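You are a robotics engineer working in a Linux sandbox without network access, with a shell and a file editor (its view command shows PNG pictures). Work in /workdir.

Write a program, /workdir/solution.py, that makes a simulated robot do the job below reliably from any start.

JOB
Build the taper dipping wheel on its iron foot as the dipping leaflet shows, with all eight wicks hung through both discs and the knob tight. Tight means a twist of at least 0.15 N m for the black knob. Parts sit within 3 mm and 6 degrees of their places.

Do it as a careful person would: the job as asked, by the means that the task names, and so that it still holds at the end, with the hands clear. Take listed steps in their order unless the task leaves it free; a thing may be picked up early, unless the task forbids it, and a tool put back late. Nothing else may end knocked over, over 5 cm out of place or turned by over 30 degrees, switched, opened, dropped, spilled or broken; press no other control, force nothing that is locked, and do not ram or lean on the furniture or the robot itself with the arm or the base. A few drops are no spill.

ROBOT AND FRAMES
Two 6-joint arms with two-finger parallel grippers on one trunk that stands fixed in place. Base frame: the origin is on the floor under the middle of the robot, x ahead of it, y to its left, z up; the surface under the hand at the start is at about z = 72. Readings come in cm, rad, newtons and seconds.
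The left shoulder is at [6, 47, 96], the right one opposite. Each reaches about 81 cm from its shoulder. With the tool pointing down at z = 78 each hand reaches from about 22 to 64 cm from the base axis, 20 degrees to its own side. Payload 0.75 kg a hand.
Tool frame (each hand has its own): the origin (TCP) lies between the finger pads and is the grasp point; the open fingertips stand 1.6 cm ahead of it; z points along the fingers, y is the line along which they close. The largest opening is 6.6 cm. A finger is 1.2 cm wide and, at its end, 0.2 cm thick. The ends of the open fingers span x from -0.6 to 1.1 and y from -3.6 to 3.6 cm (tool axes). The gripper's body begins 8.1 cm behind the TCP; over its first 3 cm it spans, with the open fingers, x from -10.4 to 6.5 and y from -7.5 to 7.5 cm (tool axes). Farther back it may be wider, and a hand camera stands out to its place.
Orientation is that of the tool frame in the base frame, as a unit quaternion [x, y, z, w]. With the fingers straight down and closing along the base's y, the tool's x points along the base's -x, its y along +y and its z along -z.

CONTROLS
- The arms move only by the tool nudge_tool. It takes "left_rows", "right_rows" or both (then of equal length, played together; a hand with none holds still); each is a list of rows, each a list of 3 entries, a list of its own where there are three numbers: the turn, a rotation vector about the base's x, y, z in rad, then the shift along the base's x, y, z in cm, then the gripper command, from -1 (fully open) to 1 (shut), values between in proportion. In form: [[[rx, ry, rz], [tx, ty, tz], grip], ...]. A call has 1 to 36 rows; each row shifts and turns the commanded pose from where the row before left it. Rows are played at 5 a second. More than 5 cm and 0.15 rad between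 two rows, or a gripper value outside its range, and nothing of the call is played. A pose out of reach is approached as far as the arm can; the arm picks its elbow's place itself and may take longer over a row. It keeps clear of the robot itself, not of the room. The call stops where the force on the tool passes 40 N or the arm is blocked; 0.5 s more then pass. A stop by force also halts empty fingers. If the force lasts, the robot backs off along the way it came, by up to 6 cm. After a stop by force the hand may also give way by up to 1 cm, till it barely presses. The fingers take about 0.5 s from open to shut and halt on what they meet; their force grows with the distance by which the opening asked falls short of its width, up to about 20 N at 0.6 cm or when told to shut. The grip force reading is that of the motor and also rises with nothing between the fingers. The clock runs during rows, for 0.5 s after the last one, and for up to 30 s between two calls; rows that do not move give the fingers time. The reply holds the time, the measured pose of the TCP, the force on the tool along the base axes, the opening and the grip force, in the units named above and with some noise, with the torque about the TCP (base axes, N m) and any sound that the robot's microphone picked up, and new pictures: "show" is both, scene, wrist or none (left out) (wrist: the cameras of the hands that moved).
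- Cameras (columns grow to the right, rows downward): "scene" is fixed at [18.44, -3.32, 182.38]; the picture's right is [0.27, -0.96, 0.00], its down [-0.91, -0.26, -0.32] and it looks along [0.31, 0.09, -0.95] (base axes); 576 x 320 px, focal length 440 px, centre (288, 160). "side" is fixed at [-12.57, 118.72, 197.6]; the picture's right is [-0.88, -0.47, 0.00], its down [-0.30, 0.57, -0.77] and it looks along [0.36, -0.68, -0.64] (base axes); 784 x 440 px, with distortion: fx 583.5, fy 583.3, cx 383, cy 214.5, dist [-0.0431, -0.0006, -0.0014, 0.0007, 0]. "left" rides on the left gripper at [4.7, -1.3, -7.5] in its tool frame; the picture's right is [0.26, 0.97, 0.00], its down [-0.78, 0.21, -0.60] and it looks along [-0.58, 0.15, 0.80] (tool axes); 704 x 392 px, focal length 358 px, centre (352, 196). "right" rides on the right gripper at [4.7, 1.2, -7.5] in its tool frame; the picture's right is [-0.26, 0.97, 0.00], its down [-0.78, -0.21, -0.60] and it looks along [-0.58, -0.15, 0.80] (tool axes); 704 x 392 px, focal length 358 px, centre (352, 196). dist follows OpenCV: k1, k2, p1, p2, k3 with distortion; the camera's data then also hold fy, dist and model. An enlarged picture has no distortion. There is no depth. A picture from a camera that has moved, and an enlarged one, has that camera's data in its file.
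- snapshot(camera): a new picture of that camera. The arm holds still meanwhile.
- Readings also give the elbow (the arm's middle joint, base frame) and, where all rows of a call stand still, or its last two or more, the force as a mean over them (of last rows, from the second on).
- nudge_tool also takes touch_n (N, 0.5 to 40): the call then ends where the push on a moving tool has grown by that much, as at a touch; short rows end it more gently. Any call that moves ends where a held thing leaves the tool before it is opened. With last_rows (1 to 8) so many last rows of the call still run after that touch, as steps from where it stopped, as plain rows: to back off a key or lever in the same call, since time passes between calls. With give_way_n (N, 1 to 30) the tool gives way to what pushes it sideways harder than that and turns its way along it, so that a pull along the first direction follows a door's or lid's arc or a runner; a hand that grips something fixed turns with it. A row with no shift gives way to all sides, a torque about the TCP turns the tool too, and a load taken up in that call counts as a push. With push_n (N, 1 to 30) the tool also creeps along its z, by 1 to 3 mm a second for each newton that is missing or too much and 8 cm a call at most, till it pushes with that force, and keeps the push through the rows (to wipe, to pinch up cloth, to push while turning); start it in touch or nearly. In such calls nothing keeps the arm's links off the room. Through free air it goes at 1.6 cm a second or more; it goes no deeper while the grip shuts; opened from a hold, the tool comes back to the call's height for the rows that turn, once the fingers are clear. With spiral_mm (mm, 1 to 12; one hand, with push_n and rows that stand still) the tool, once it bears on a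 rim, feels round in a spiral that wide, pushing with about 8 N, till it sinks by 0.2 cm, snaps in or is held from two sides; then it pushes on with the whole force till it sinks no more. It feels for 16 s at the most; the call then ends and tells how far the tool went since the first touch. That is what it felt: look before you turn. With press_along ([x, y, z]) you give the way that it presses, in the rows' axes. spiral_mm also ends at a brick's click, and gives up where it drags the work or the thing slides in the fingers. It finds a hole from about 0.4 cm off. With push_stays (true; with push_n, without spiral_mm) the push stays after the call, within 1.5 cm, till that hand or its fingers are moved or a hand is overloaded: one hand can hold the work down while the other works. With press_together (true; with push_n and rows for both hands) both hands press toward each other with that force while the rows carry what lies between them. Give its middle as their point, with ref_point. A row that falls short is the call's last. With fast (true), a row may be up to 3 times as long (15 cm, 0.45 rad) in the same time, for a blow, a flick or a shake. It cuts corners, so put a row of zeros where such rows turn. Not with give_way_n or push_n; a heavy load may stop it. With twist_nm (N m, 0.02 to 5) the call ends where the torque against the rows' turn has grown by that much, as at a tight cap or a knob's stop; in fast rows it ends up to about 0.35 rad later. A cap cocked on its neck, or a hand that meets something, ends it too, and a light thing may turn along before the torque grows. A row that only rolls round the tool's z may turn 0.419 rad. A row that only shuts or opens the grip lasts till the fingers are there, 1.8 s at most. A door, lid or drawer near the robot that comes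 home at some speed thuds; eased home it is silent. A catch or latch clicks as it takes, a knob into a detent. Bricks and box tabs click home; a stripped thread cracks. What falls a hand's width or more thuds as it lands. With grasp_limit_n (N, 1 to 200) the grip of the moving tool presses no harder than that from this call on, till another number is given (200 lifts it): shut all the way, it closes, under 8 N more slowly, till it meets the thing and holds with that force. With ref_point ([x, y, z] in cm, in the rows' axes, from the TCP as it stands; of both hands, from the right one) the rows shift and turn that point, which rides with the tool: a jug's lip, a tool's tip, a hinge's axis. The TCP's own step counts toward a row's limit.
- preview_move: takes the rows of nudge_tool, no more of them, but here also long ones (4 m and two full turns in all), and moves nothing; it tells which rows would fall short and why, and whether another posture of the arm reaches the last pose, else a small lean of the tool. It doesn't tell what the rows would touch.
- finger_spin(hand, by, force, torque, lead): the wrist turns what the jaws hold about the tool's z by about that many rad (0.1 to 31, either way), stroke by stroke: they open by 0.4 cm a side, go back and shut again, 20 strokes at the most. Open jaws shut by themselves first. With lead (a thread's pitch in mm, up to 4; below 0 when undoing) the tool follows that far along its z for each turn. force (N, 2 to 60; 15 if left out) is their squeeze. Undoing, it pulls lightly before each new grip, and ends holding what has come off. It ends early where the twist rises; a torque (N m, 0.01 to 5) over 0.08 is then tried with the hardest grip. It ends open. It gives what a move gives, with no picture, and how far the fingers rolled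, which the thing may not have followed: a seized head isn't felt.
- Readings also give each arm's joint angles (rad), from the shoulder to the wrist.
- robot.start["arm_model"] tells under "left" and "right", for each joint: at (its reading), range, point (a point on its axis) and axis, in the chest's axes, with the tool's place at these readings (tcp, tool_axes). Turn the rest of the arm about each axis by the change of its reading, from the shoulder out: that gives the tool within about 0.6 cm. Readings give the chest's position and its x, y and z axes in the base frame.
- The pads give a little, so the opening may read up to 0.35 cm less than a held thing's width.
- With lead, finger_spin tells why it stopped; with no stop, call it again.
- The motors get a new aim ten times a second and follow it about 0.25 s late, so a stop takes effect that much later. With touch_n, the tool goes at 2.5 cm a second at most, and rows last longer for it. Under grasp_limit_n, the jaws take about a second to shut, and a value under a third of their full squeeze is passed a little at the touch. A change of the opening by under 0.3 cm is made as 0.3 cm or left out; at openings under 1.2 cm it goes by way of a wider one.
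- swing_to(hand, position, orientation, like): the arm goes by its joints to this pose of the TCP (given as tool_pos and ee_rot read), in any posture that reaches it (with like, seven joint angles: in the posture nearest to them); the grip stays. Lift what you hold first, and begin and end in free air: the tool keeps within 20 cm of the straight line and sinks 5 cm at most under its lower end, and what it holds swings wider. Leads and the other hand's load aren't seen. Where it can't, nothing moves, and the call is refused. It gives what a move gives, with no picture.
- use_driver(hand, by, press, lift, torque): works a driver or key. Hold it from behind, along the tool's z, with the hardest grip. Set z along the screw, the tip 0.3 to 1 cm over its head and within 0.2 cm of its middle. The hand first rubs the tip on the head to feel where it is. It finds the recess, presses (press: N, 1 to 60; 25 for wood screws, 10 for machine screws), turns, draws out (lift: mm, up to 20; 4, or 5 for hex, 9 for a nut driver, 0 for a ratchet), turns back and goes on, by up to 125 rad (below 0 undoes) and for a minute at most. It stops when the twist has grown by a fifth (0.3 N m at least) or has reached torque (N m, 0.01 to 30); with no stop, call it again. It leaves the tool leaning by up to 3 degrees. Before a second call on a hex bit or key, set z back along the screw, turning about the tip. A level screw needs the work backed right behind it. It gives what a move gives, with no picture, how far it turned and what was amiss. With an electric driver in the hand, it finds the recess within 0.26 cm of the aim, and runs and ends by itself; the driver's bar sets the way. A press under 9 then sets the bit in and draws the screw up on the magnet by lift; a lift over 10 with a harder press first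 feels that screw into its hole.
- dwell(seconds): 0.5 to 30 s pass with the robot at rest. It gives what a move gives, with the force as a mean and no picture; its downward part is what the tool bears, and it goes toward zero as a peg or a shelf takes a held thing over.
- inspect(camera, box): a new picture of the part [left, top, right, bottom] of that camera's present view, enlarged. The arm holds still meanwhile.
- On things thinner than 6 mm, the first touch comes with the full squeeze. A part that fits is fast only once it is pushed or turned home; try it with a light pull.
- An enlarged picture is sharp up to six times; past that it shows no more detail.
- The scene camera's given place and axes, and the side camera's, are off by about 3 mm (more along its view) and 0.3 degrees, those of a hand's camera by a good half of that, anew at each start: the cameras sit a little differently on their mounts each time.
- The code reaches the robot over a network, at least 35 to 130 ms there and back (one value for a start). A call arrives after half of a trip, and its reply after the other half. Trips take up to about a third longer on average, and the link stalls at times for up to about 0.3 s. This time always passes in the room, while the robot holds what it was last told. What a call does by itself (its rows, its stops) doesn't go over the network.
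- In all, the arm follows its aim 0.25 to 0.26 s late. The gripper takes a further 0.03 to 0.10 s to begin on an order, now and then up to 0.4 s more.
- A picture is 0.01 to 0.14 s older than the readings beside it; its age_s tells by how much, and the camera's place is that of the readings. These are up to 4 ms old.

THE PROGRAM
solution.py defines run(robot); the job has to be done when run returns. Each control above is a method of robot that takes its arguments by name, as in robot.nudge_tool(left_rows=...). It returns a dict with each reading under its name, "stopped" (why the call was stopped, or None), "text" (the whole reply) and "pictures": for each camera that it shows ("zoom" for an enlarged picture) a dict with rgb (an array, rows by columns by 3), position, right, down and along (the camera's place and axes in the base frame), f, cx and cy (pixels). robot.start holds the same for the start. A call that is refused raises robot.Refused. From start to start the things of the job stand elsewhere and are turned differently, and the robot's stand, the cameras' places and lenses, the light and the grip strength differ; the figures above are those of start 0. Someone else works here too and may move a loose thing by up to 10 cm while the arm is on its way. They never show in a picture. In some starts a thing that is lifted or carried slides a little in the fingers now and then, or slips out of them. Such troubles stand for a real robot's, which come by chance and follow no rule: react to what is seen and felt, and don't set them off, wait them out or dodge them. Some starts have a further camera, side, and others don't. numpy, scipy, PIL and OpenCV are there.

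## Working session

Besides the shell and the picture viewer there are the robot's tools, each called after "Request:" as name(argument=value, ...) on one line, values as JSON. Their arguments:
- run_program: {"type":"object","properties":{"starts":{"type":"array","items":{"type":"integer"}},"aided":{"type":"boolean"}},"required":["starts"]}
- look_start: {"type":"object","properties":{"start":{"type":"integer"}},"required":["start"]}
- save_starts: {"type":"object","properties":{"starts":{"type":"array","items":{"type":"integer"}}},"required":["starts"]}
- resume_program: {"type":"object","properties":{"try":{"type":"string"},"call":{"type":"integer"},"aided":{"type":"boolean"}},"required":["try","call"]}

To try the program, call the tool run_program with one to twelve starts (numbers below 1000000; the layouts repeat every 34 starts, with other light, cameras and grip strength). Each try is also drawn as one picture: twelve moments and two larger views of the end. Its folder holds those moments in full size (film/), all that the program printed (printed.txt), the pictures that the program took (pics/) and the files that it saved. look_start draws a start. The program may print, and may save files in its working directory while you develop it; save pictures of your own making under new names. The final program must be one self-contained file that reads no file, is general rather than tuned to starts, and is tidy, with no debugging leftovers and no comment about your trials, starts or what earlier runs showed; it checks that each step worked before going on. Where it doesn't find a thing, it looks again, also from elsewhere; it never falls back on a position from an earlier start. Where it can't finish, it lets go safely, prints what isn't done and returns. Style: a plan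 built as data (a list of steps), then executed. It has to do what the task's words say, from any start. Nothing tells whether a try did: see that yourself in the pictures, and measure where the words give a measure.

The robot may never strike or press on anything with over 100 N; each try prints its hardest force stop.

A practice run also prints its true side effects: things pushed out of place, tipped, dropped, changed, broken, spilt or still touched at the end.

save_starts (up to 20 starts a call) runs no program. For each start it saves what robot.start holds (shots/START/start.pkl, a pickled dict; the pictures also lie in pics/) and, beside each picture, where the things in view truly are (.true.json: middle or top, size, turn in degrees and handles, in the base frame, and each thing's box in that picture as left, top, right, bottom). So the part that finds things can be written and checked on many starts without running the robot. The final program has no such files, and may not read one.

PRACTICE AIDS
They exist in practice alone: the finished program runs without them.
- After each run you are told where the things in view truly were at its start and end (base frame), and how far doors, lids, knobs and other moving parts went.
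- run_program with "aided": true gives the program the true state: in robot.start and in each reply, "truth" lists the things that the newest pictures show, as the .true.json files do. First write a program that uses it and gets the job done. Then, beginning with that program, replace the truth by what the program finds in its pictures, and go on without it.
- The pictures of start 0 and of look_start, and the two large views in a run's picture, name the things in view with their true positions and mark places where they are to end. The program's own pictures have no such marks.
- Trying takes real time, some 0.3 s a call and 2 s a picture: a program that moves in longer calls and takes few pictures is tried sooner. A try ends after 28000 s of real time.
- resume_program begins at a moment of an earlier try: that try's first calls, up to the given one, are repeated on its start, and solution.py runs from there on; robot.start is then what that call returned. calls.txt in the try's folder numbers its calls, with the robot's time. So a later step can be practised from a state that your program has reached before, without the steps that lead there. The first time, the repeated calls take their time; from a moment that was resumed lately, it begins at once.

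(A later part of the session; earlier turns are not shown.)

Request:
resume_program(try="022_start21", call=628, aided=true)

```text
start 21: the program ran to its end; ended at 1239 s after 60 calls; force stops 0; side effects: none; picture: runs/024_start21/film.png
truly, at the start (base frame, cm): square post middle [36.0, 41.0, 79.9], turned -90.0 degrees; red guide disc middle [36.9, -19.7, 73.6], turned -59.0 degrees; blue wick disc middle [31.2, -35.4, 73.6], turned 84.0 degrees; wooden sleeve middle [45.3, -33.1, 74.9], turned -180.0 degrees; white keeper disc middle [53.0, -14.1, 73.4], turned -132.0 degrees; weighted wick middle [45.0, 43.5, 79.0], turned 0.0 degrees; weighted wick middle [45.0, 38.5, 79.0], turned 0.0 degrees; weighted wick middle [45.0, 33.5, 79.0], turned 0.0 degrees; weighted wick middle [45.0, 28.5, 79.0], turned 0.0 degrees; weighted wick middle [50.0, 43.5, 79.0], turned 0.0 degrees; weighted wick middle [50.0, 38.5, 79.0], turned 0.0 degrees; weighted wick middle [50.0, 33.5, 79.0], turned 0.0 degrees; black knob middle [27.6, 33.3, 73.5], turned -169.0 degrees; iron foot middle [42.0, 5.0, 73.7], turned -90.0 degrees; wick rack board middle [42.0, 36.0, 77.4], turned -90.0 degrees; disc board middle [42.0, -20.0, 72.3], turned -90.0 degrees
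truly, at the end (base frame, cm): square post middle [42.0, 5.0, 80.8], turned -178.0 degrees; red guide disc middle [42.0, 5.0, 77.5], turned 90.0 degrees; blue wick disc middle [42.0, 5.0, 84.2], turned -180.0 degrees; wooden sleeve middle [42.0, 5.0, 80.8], turned 90.0 degrees; white keeper disc middle [42.0, 5.0, 86.1], turned -88.0 degrees; weighted wick middle [41.9, 9.5, 79.9], turned -45.0 degrees; weighted wick middle [41.9, 0.6, 79.9], turned -89.0 degrees; weighted wick middle [46.4, 5.1, 79.9], turned -20.0 degrees; weighted wick middle [37.6, 5.0, 79.9], turned -47.0 degrees; weighted wick middle [38.9, 8.2, 79.9], turned -60.0 degrees; weighted wick middle [45.0, 1.9, 79.9], turned -48.0 degrees; weighted wick middle [45.0, 8.2, 79.9], turned -30.0 degrees; weighted wick middle [38.9, 1.9, 79.9], turned -32.0 degrees; black knob middle [42.0, 5.0, 88.5], turned -177.0 degrees; iron foot middle [42.0, 5.0, 73.7], turned -91.0 degrees; disc board middle [42.0, -20.0, 72.3], turned -90.0 degrees
leaflet True
rack True
8 7 8 8 
undoing twist per 2.5 deg: [0.22, 0.5, 0.44, 0.42, 0.39, 0.37, 0.31, 0.25, 0.23, 0.19, 0.18, 0.16, 0.14, 0.1, 0.09, 0.08, 0.05, 0.06, 0.05, -0.01, 0.04, 0.04, 0.07, 0.05, 0.04, 0.08, 0.04, -0.0, 0.04, 0.03, 0.02, 0.08, 0.05, 0.04, 0.0]
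peak 0.50, loose 0.04, held 0.47
```

Request:
resume_program(try="022_start22", call=602, aided=true)

```text
start 22: the program ran to its end; ended at 1246 s after 60 calls; force stops 0; side effects: none; picture: runs/025_start22/film.png
truly, at the start (base frame, cm): square post middle [30.6, 40.2, 79.9], turned -95.0 degrees; red guide disc middle [30.8, -11.5, 73.6], turned -6.0 degrees; blue wick disc middle [30.0, -32.0, 73.7], turned 107.0 degrees; wooden sleeve middle [44.7, -32.5, 74.9], turned -125.0 degrees; white keeper disc middle [50.5, -11.3, 73.4], turned 107.0 degrees; weighted wick middle [39.8, 42.0, 79.0], turned -5.0 degrees; weighted wick middle [39.4, 37.0, 79.0], turned -5.0 degrees; weighted wick middle [39.0, 32.0, 79.0], turned -5.0 degrees; weighted wick middle [38.6, 27.0, 79.0], turned -5.0 degrees; weighted wick middle [44.8, 41.6, 79.0], turned -5.0 degrees; weighted wick middle [44.4, 36.6, 79.0], turned -5.0 degrees; weighted wick middle [44.0, 31.6, 79.0], turned -5.0 degrees; weighted wick middle [43.6, 26.6, 79.0], turned -5.0 degrees; black knob middle [26.2, 26.7, 74.1], turned -138.0 degrees; iron foot middle [37.0, 5.0, 73.7], turned -90.0 degrees; wick rack board middle [36.2, 34.7, 77.4], turned -95.0 degrees
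truly, at the end (base frame, cm): square post middle [37.0, 5.0, 80.8], turned -177.0 degrees; red guide disc middle [37.0, 5.0, 77.5], turned 94.0 degrees; blue wick disc middle [37.0, 5.0, 84.2], turned -86.0 degrees; white keeper disc middle [37.0, 5.0, 86.1], turned 94.0 degrees; weighted wick middle [36.8, 9.4, 79.9], turned -60.0 degrees; weighted wick middle [37.3, 0.6, 79.9], turned -41.0 degrees; weighted wick middle [41.5, 5.2, 79.9], turned -30.0 degrees; weighted wick middle [32.6, 4.7, 79.9], turned -25.0 degrees; weighted wick middle [33.8, 7.9, 79.9], turned -46.0 degrees; weighted wick middle [40.4, 2.1, 79.9], turned -55.0 degrees; weighted wick middle [40.0, 8.3, 79.9], turned 3.0 degrees; weighted wick middle [34.1, 1.6, 79.9], turned -56.0 degrees; black knob middle [37.0, 5.0, 88.5], turned -21.0 degrees; iron foot middle [37.0, 5.0, 73.7], turned -90.0 degrees; disc board middle [39.1, -20.3, 72.3], turned -92.0 degrees; wick rack board middle [36.3, 34.7, 77.4], turned -94.0 degrees
leaflet True
rack True
7 8 9 8 
undoing twist per 2.5 deg: [0.04, 0.19, 0.49, 0.42, 0.4, 0.31, 0.33, 0.29, 0.23, 0.18, 0.19, 0.14, 0.18, 0.07, 0.05, 0.07, 0.1, 0.08, 0.03, 0.04, 0.03, 0.05, 0.02, 0.09, 0.02, 0.01, 0.04, 0.1, -0.01, 0.06, 0.03, 0.01, 0.02, 0.03, 0.02]
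peak 0.49, loose 0.02, held 0.46
```

Request:
resume_program(try="022_start23", call=589, aided=true)

```text
start 23: the program ran to its end; ended at 1205 s after 61 calls; force stops 0; side effects: none; picture: runs/026_start23/film.png
truly, at the start (base frame, cm): square post middle [41.0, 36.0, 79.9], turned -90.0 degrees; red guide disc middle [40.9, -14.8, 73.6], turned -90.0 degrees; blue wick disc middle [37.7, -38.2, 73.7], turned -44.0 degrees; wooden sleeve middle [43.0, -26.9, 74.9], turned 168.0 degrees; white keeper disc middle [63.7, -14.2, 73.2], turned -38.0 degrees; weighted wick middle [50.0, 38.5, 79.0], turned 0.0 degrees; weighted wick middle [50.0, 33.5, 79.0], turned 0.0 degrees; weighted wick middle [50.0, 28.5, 79.0], turned 0.0 degrees; weighted wick middle [50.0, 23.5, 79.0], turned 0.0 degrees; weighted wick middle [55.0, 38.5, 79.0], turned 0.0 degrees; weighted wick middle [55.0, 33.5, 79.0], turned 0.0 degrees; weighted wick middle [55.0, 28.5, 79.0], turned 0.0 degrees; weighted wick middle [55.0, 23.5, 79.0], turned 0.0 degrees; black knob middle [30.0, 33.5, 73.5], turned 163.0 degrees; wick rack board middle [47.0, 31.0, 77.4], turned -90.0 degrees; iron foot middle [47.0, 0.0, 73.7], turned -90.0 degrees
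truly, at the end (base frame, cm): square post middle [47.0, 0.0, 80.8], turned -87.0 degrees; red guide disc middle [47.0, 0.0, 77.5], turned -177.0 degrees; blue wick disc middle [47.0, 0.0, 84.2], turned -86.0 degrees; wooden sleeve middle [47.0, 0.0, 80.8], turned 94.0 degrees; white keeper disc middle [47.0, 0.0, 86.1], turned 4.0 degrees; weighted wick middle [47.2, -4.4, 79.9], turned 37.0 degrees; weighted wick middle [46.6, 4.5, 79.9], turned -25.0 degrees; weighted wick middle [42.5, -0.2, 79.9], turned -14.0 degrees; weighted wick middle [51.3, 0.3, 79.9], turned 50.0 degrees; weighted wick middle [50.2, -2.9, 79.9], turned 6.0 degrees; weighted wick middle [43.5, 3.0, 79.9], turned -36.0 degrees; weighted wick middle [49.8, 3.3, 79.9], turned -28.0 degrees; black knob middle [47.0, 0.0, 88.5], turned 172.0 degrees; iron foot middle [47.0, 0.0, 73.7], turned -90.0 degrees; wick rack board middle [47.0, 31.0, 77.4], turned -90.0 degrees; disc board middle [47.0, -25.0, 72.3], turned -90.0 degrees
leaflet True
rack True
8 7 8 9 
undoing twist per 2.5 deg: [0.07, 0.26, 0.27, 0.23, 0.15, 0.25, 0.13, 0.18, 0.09, 0.09, 0.13, 0.07, 0.01, 0.07, 0.03, -0.02, -0.03, 0.02, -0.01, -0.04, -0.01, -0.04, -0.02, 0.0, -0.07, -0.07, -0.0, -0.04, -0.08, -0.06, -0.06, 0.03, -0.05, 0.01, -0.02]
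peak 0.27, loose -0.04, held 0.31
```

Request:
resume_program(try="022_start24", call=604, aided=true)

```text
start 24: the program ran to its end; ended at 1230 s after 59 calls; force stops 0; side effects: none; picture: runs/027_start24/film.png
truly, at the start (base frame, cm): square post middle [41.3, 36.5, 79.9], turned -90.0 degrees; red guide disc middle [41.4, -16.8, 73.6], turned -90.0 degrees; blue wick disc middle [36.3, -33.4, 73.7], turned -127.0 degrees; wooden sleeve middle [53.5, -37.9, 74.9], turned -152.0 degrees; white keeper disc middle [64.1, -10.2, 73.2], turned 8.0 degrees; weighted wick middle [50.3, 39.0, 79.0], turned 0.0 degrees; weighted wick middle [50.3, 34.0, 79.0], turned 0.0 degrees; weighted wick middle [50.3, 29.0, 79.0], turned 0.0 degrees; weighted wick middle [50.3, 24.0, 79.0], turned 0.0 degrees; weighted wick middle [55.3, 38.9, 79.0], turned 0.0 degrees; weighted wick middle [55.3, 33.9, 79.0], turned 0.0 degrees; weighted wick middle [55.3, 28.9, 79.0], turned 0.0 degrees; weighted wick middle [55.3, 23.9, 79.0], turned 0.0 degrees; black knob middle [30.1, 41.3, 73.5], turned -21.0 degrees; wick rack board middle [47.3, 31.5, 77.4], turned -90.0 degrees; iron foot middle [47.0, 0.0, 73.7], turned -90.0 degrees
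truly, at the end (base frame, cm): square post middle [47.0, 0.0, 80.8], turned -178.0 degrees; red guide disc middle [47.0, 0.0, 77.5], turned -180.0 degrees; blue wick disc middle [47.0, 0.0, 84.2], turned -178.0 degrees; wooden sleeve middle [47.0, 0.0, 80.8], turned -179.0 degrees; white keeper disc middle [47.0, 0.0, 86.1], turned 93.0 degrees; weighted wick middle [47.1, -4.4, 79.9], turned -101.0 degrees; weighted wick middle [47.0, 4.4, 79.9], turned -28.0 degrees; weighted wick middle [42.5, -0.1, 79.9], turned -28.0 degrees; weighted wick middle [51.4, 0.0, 79.9], turned -134.0 degrees; weighted wick middle [50.2, -3.1, 79.9], turned -73.0 degrees; weighted wick middle [43.9, 3.1, 79.9], turned -31.0 degrees; weighted wick middle [43.9, -3.2, 79.9], turned -45.0 degrees; weighted wick middle [50.2, 3.1, 79.9], turned -30.0 degrees; black knob middle [47.0, 0.0, 88.5], turned -28.0 degrees; iron foot middle [47.0, 0.0, 73.7], turned -90.0 degrees; disc board middle [48.2, -24.0, 72.3], turned -90.0 degrees
leaflet True
rack True
7 7 8 9 
undoing twist per 2.5 deg: [-0.03, 0.08, 0.08, 0.19, 0.13, 0.13, 0.15, 0.1, 0.03, 0.1, -0.01, 0.01, -0.04, 0.08, -0.06, -0.01, -0.05, 0.03, -0.05, -0.09, -0.07, -0.0, -0.01, -0.03, -0.03, -0.02, -0.06, -0.07, -0.09, -0.1, -0.1, -0.07, -0.09, -0.01, -0.04]
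peak 0.19, loose -0.08, held 0.27
```

Request:
resume_program(try="022_start25", call=627, aided=true)

```text
start 25: the program ran to its end; ended at 1247 s after 63 calls; force stops 0; side effects: none; picture: runs/028_start25/film.png
truly, at the start (base frame, cm): square post middle [40.7, 36.3, 79.9], turned -96.0 degrees; red guide disc middle [38.3, -19.4, 73.6], turned 149.0 degrees; blue wick disc middle [35.9, -39.9, 73.7], turned -85.0 degrees; wooden sleeve middle [52.4, -38.9, 74.9], turned 36.0 degrees; white keeper disc middle [64.3, -19.3, 73.2], turned -90.0 degrees; weighted wick middle [49.9, 37.9, 79.0], turned -6.0 degrees; weighted wick middle [49.4, 32.9, 79.0], turned -6.0 degrees; weighted wick middle [48.9, 27.9, 79.0], turned -6.0 degrees; weighted wick middle [48.4, 23.0, 79.0], turned -6.0 degrees; weighted wick middle [54.9, 37.4, 79.0], turned -6.0 degrees; weighted wick middle [54.4, 32.4, 79.0], turned -6.0 degrees; weighted wick middle [53.9, 27.4, 79.0], turned -6.0 degrees; weighted wick middle [53.3, 22.4, 79.0], turned -6.0 degrees; black knob middle [30.3, 25.6, 73.5], turned 137.0 degrees; wick rack board middle [46.2, 30.7, 77.4], turned -96.0 degrees; iron foot middle [47.0, 0.0, 73.7], turned -90.0 degrees
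truly, at the end (base frame, cm): square post middle [47.0, 0.0, 80.8], turned -87.0 degrees; red guide disc middle [47.0, 0.0, 77.5], turned 92.0 degrees; blue wick disc middle [47.0, 0.0, 84.2], turned 93.0 degrees; wooden sleeve middle [47.0, 0.0, 80.8], turned 2.0 degrees; white keeper disc middle [47.0, 0.0, 86.1], turned -87.0 degrees; weighted wick middle [46.7, 4.4, 79.9], turned -44.0 degrees; weighted wick middle [47.1, -4.4, 79.9], turned 99.0 degrees; weighted wick middle [51.4, 0.2, 79.9], turned 45.0 degrees; weighted wick middle [42.6, -0.1, 79.9], turned -16.0 degrees; weighted wick middle [43.7, 3.1, 79.9], turned -40.0 degrees; weighted wick middle [50.2, -3.0, 79.9], turned 8.0 degrees; weighted wick middle [49.9, 3.3, 79.9], turned -44.0 degrees; weighted wick middle [44.1, -3.2, 79.9], turned -17.0 degrees; black knob middle [47.0, 0.0, 88.5], turned 134.0 degrees; iron foot middle [47.0, 0.0, 73.7], turned -90.0 degrees; wick rack board middle [46.2, 30.7, 77.4], turned -96.0 degrees
leaflet True
rack True
8 6 9 9 
undoing twist per 2.5 deg: [-0.04, 0.07, 0.15, 0.23, 0.25, 0.15, 0.22, 0.25, 0.24, 0.25, 0.13, 0.18, 0.16, 0.17, 0.13, 0.05, 0.04, 0.06, 0.04, 0.02, 0.07, 0.02, 0.03, 0.04, 0.03, 0.0, -0.02, 0.06, 0.0, 0.03, 0.06, -0.02, 0.04, 0.0, 0.02]
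peak 0.25, loose 0.03, held 0.23
```

Request:
resume_program(try="022_start26", call=661, aided=true)

```text
start 26: the program ran to its end; ended at 1316 s after 60 calls; force stops 0; side effects: none; picture: runs/029_start26/film.png
truly, at the start (base frame, cm): square post middle [41.0, 36.0, 79.9], turned -90.0 degrees; red guide disc middle [42.1, -19.8, 73.6], turned 74.0 degrees; blue wick disc middle [46.0, -43.4, 73.5], turned -80.0 degrees; wooden sleeve middle [56.1, -34.0, 74.9], turned -92.0 degrees; white keeper disc middle [66.4, -31.0, 73.2], turned -180.0 degrees; weighted wick middle [50.0, 38.5, 79.0], turned 0.0 degrees; weighted wick middle [50.0, 33.5, 79.0], turned 0.0 degrees; weighted wick middle [50.0, 28.5, 79.0], turned 0.0 degrees; weighted wick middle [50.0, 23.5, 79.0], turned 0.0 degrees; weighted wick middle [55.0, 38.5, 79.0], turned 0.0 degrees; weighted wick middle [55.0, 33.5, 79.0], turned 0.0 degrees; weighted wick middle [55.0, 28.5, 79.0], turned 0.0 degrees; weighted wick middle [55.0, 23.5, 79.0], turned 0.0 degrees; black knob middle [33.4, 21.2, 73.6], turned 88.0 degrees; wick rack board middle [47.0, 31.0, 77.4], turned -90.0 degrees; iron foot middle [47.0, 0.0, 73.7], turned -90.0 degrees
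truly, at the end (base frame, cm): square post middle [47.0, 0.0, 80.8], turned 93.0 degrees; red guide disc middle [47.0, 0.0, 77.5], turned 3.0 degrees; blue wick disc middle [47.0, 0.0, 84.2], turned 94.0 degrees; wooden sleeve middle [47.0, 0.0, 80.8], turned -87.0 degrees; white keeper disc middle [47.0, 0.0, 86.1], turned -177.0 degrees; weighted wick middle [46.6, 4.5, 79.9], turned -26.0 degrees; weighted wick middle [47.1, -4.4, 79.9], turned -180.0 degrees; weighted wick middle [51.3, 0.2, 79.9], turned -150.0 degrees; weighted wick middle [42.4, -0.1, 79.9], turned -11.0 degrees; weighted wick middle [43.6, 3.1, 79.9], turned -30.0 degrees; weighted wick middle [49.9, 3.3, 79.9], turned -43.0 degrees; weighted wick middle [43.9, -3.3, 79.9], turned -42.0 degrees; black knob middle [47.0, 0.0, 88.5], turned 70.0 degrees; iron foot middle [47.0, 0.0, 73.7], turned -90.0 degrees; wick rack board middle [47.0, 31.0, 77.4], turned -90.0 degrees; disc board middle [49.4, -26.6, 72.3], turned -92.0 degrees
leaflet True
rack True
8 7 9 9 
undoing twist per 2.5 deg: [0.01, 0.26, 0.38, 0.37, 0.38, 0.33, 0.26, 0.21, 0.2, 0.1, 0.12, 0.15, 0.17, 0.09, 0.08, 0.08, 0.02, -0.02, -0.01, -0.03, -0.02, -0.04, 0.02, -0.03, 0.02, -0.05, -0.03, 0.0, -0.06, -0.03, -0.06, -0.01, -0.05, -0.05, -0.07]
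peak 0.38, loose -0.05, held 0.43
```

Request:
resume_program(try="022_start27", call=611, aided=true)

```text
start 27: the program ran to its end; ended at 1166 s after 58 calls; force stops 0; side effects: none; picture: runs/030_start27/film.png
truly, at the start (base frame, cm): square post middle [35.4, 47.8, 79.9], turned -98.0 degrees; red guide disc middle [39.8, -8.6, 73.6], turned -33.0 degrees; blue wick disc middle [37.2, -29.4, 73.7], turned 179.0 degrees; wooden sleeve middle [47.1, -27.2, 74.9], turned -100.0 degrees; white keeper disc middle [55.4, -4.8, 73.4], turned 12.0 degrees; weighted wick middle [44.6, 49.1, 79.0], turned -8.0 degrees; weighted wick middle [43.9, 44.1, 79.0], turned -8.0 degrees; weighted wick middle [43.3, 39.2, 79.0], turned -8.0 degrees; weighted wick middle [42.6, 34.2, 79.0], turned -8.0 degrees; weighted wick middle [49.6, 48.4, 79.0], turned -8.0 degrees; weighted wick middle [48.9, 43.4, 79.0], turned -8.0 degrees; weighted wick middle [48.2, 38.5, 79.0], turned -8.0 degrees; weighted wick middle [47.6, 33.5, 79.0], turned -8.0 degrees; black knob middle [24.8, 31.9, 73.5], turned 168.0 degrees; iron foot middle [42.0, 10.0, 73.7], turned -90.0 degrees; wick rack board middle [40.6, 42.0, 77.4], turned -98.0 degrees
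truly, at the end (base frame, cm): square post middle [42.0, 10.0, 80.8], turned -87.0 degrees; red guide disc middle [42.0, 10.0, 77.5], turned 3.0 degrees; blue wick disc middle [42.0, 10.0, 84.2], turned -86.0 degrees; wooden sleeve middle [42.0, 10.0, 80.8], turned -176.0 degrees; white keeper disc middle [42.0, 10.0, 86.1], turned 4.0 degrees; weighted wick middle [46.4, 10.4, 79.9], turned -40.0 degrees; weighted wick middle [37.6, 9.8, 79.9], turned -28.0 degrees; weighted wick middle [42.3, 5.6, 79.9], turned -41.0 degrees; weighted wick middle [41.8, 14.5, 79.9], turned -44.0 degrees; weighted wick middle [45.0, 13.3, 79.9], turned -40.0 degrees; weighted wick middle [39.0, 6.6, 79.9], turned -42.0 degrees; weighted wick middle [45.3, 7.2, 79.9], turned -41.0 degrees; weighted wick middle [38.7, 12.9, 79.9], turned -26.0 degrees; black knob middle [42.0, 10.0, 88.5], turned -68.0 degrees; iron foot middle [42.0, 10.0, 73.7], turned -90.0 degrees; disc board middle [40.9, -15.1, 72.3], turned -92.0 degrees
leaflet True
rack True
7 8 8 9 
undoing twist per 2.5 deg: [0.04, 0.32, 0.49, 0.44, 0.43, 0.38, 0.33, 0.31, 0.27, 0.23, 0.18, 0.15, 0.1, 0.08, 0.12, 0.05, 0.05, 0.06, 0.06, 0.08, 0.06, 0.02, 0.08, -0.01, 0.02, 0.03, 0.08, 0.06, 0.04, -0.01, 0.06, 0.01, 0.06, 0.01, 0.03]
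peak 0.49, loose 0.03, held 0.46
```

Request:
resume_program(try="022_start28", call=618, aided=true)

```text
start 28: the program ran to its end; ended at 1197 s after 57 calls; force stops 0; side effects: none; picture: runs/031_start28/film.png
truly, at the start (base frame, cm): square post middle [41.8, 40.8, 79.9], turned -95.0 degrees; red guide disc middle [41.3, -16.7, 73.6], turned -35.0 degrees; blue wick disc middle [35.2, -34.1, 73.7], turned -16.0 degrees; wooden sleeve middle [50.4, -33.9, 74.9], turned -58.0 degrees; white keeper disc middle [59.2, -24.2, 73.3], turned -101.0 degrees; weighted wick middle [51.0, 42.5, 79.0], turned -5.0 degrees; weighted wick middle [50.6, 37.5, 79.0], turned -5.0 degrees; weighted wick middle [50.1, 32.6, 79.0], turned -5.0 degrees; weighted wick middle [49.7, 27.6, 79.0], turned -5.0 degrees; weighted wick middle [56.0, 42.1, 79.0], turned -5.0 degrees; weighted wick middle [55.5, 37.1, 79.0], turned -5.0 degrees; weighted wick middle [55.1, 32.1, 79.0], turned -5.0 degrees; weighted wick middle [54.7, 27.2, 79.0], turned -5.0 degrees; black knob middle [41.8, 35.1, 74.1], turned -85.0 degrees; wick rack board middle [47.4, 35.3, 77.4], turned -95.0 degrees; iron foot middle [47.0, 5.0, 73.7], turned -90.0 degrees
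truly, at the end (base frame, cm): square post middle [47.0, 5.0, 80.8], turned -178.0 degrees; red guide disc middle [47.0, 5.0, 77.5], turned -88.0 degrees; blue wick disc middle [47.0, 5.0, 84.2], turned -87.0 degrees; wooden sleeve middle [47.0, 5.0, 80.8], turned 93.0 degrees; white keeper disc middle [47.0, 5.0, 86.1], turned -87.0 degrees; weighted wick middle [47.2, 0.6, 79.9], turned -36.0 degrees; weighted wick middle [46.9, 9.4, 79.9], turned -43.0 degrees; weighted wick middle [42.6, 4.7, 79.9], turned -21.0 degrees; weighted wick middle [51.5, 5.2, 79.9], turned -25.0 degrees; weighted wick middle [50.3, 2.1, 79.9], turned -68.0 degrees; weighted wick middle [43.8, 8.0, 79.9], turned -44.0 degrees; weighted wick middle [44.0, 1.8, 79.9], turned -23.0 degrees; weighted wick middle [50.1, 8.2, 79.9], turned -19.0 degrees; black knob middle [47.0, 5.0, 88.5], turned -39.0 degrees; iron foot middle [47.0, 5.0, 73.7], turned -90.0 degrees; disc board middle [43.8, -21.8, 72.3], turned -84.0 degrees
leaflet True
rack True
7 7 9 9 
undoing twist per 2.5 deg: [0.05, 0.22, 0.21, 0.15, 0.28, 0.17, 0.16, 0.15, 0.11, 0.15, 0.09, 0.09, 0.06, 0.07, 0.05, 0.05, -0.01, 0.0, 0.02, -0.02, 0.01, -0.01, 0.06, -0.02, -0.01, -0.03, -0.03, -0.03, 0.02, 0.0, -0.0, -0.04, -0.01, -0.0, -0.01]
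peak 0.28, loose -0.01, held 0.29
```

Request:
resume_program(try="022_start29", call=616, aided=true)

```text
start 29: the program ran to its end; ended at 1256 s after 58 calls; force stops 0; side effects: none; picture: runs/032_start29/film.png
truly, at the start (base frame, cm): square post middle [45.0, 39.0, 79.9], turned -83.0 degrees; red guide disc middle [48.5, -13.2, 73.6], turned 62.0 degrees; blue wick disc middle [42.0, -31.2, 73.7], turned -124.0 degrees; wooden sleeve middle [55.3, -36.3, 73.4], turned -179.0 degrees; white keeper disc middle [63.4, -23.4, 73.4], turned 2.0 degrees; weighted wick middle [53.6, 42.6, 79.0], turned 7.0 degrees; weighted wick middle [54.2, 37.7, 79.0], turned 7.0 degrees; weighted wick middle [54.9, 32.7, 79.0], turned 7.0 degrees; weighted wick middle [55.5, 27.8, 79.0], turned 7.0 degrees; weighted wick middle [58.6, 43.3, 79.0], turned 7.0 degrees; weighted wick middle [59.2, 38.3, 79.0], turned 7.0 degrees; weighted wick middle [59.8, 33.3, 79.0], turned 7.0 degrees; weighted wick middle [60.5, 28.4, 79.0], turned 7.0 degrees; black knob middle [35.6, 39.7, 73.5], turned -97.0 degrees; wick rack board middle [51.6, 34.8, 77.4], turned -83.0 degrees; iron foot middle [52.0, 5.0, 73.7], turned -90.0 degrees
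truly, at the end (base frame, cm): square post middle [52.0, 5.0, 80.8], turned 3.0 degrees; red guide disc middle [52.0, 5.0, 77.5], turned 1.0 degrees; blue wick disc middle [52.0, 5.0, 84.2], turned -179.0 degrees; wooden sleeve middle [52.0, 5.0, 80.8], turned -89.0 degrees; white keeper disc middle [52.0, 5.0, 86.1], turned 94.0 degrees; weighted wick middle [52.0, 0.6, 79.9], turned -46.0 degrees; weighted wick middle [52.0, 9.4, 79.9], turned -26.0 degrees; weighted wick middle [47.6, 4.9, 79.9], turned -18.0 degrees; weighted wick middle [56.4, 5.1, 79.9], turned -133.0 degrees; weighted wick middle [55.2, 2.0, 79.9], turned -72.0 degrees; weighted wick middle [48.8, 8.0, 79.9], turned -30.0 degrees; weighted wick middle [48.9, 1.8, 79.9], turned -43.0 degrees; weighted wick middle [55.1, 8.2, 79.9], turned -14.0 degrees; black knob middle [52.0, 5.0, 88.5], turned 113.0 degrees; iron foot middle [52.0, 5.0, 73.7], turned -90.0 degrees; disc board middle [51.8, -19.4, 72.3], turned -91.0 degrees
leaflet True
rack True
6 6 6 6 
undoing twist per 2.5 deg: [0.17, 0.31, 0.26, 0.31, 0.18, 0.22, 0.21, 0.17, 0.2, 0.18, 0.11, 0.11, 0.07, 0.06, 0.04, 0.03, 0.0, 0.04, 0.04, 0.0, 0.03, 0.03, -0.01, 0.01, -0.05, 0.04, 0.01, -0.02, -0.01, 0.06, 0.08, 0.03, 0.03, -0.01, -0.0]
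peak 0.31, loose 0.01, held 0.30
```

```bash
cd /workdir && cp bak/final_022.py solution.py && md5sum solution.py
```

```text
2878596de9bab16c8bc3b25d9b2406e6  solution.py
```

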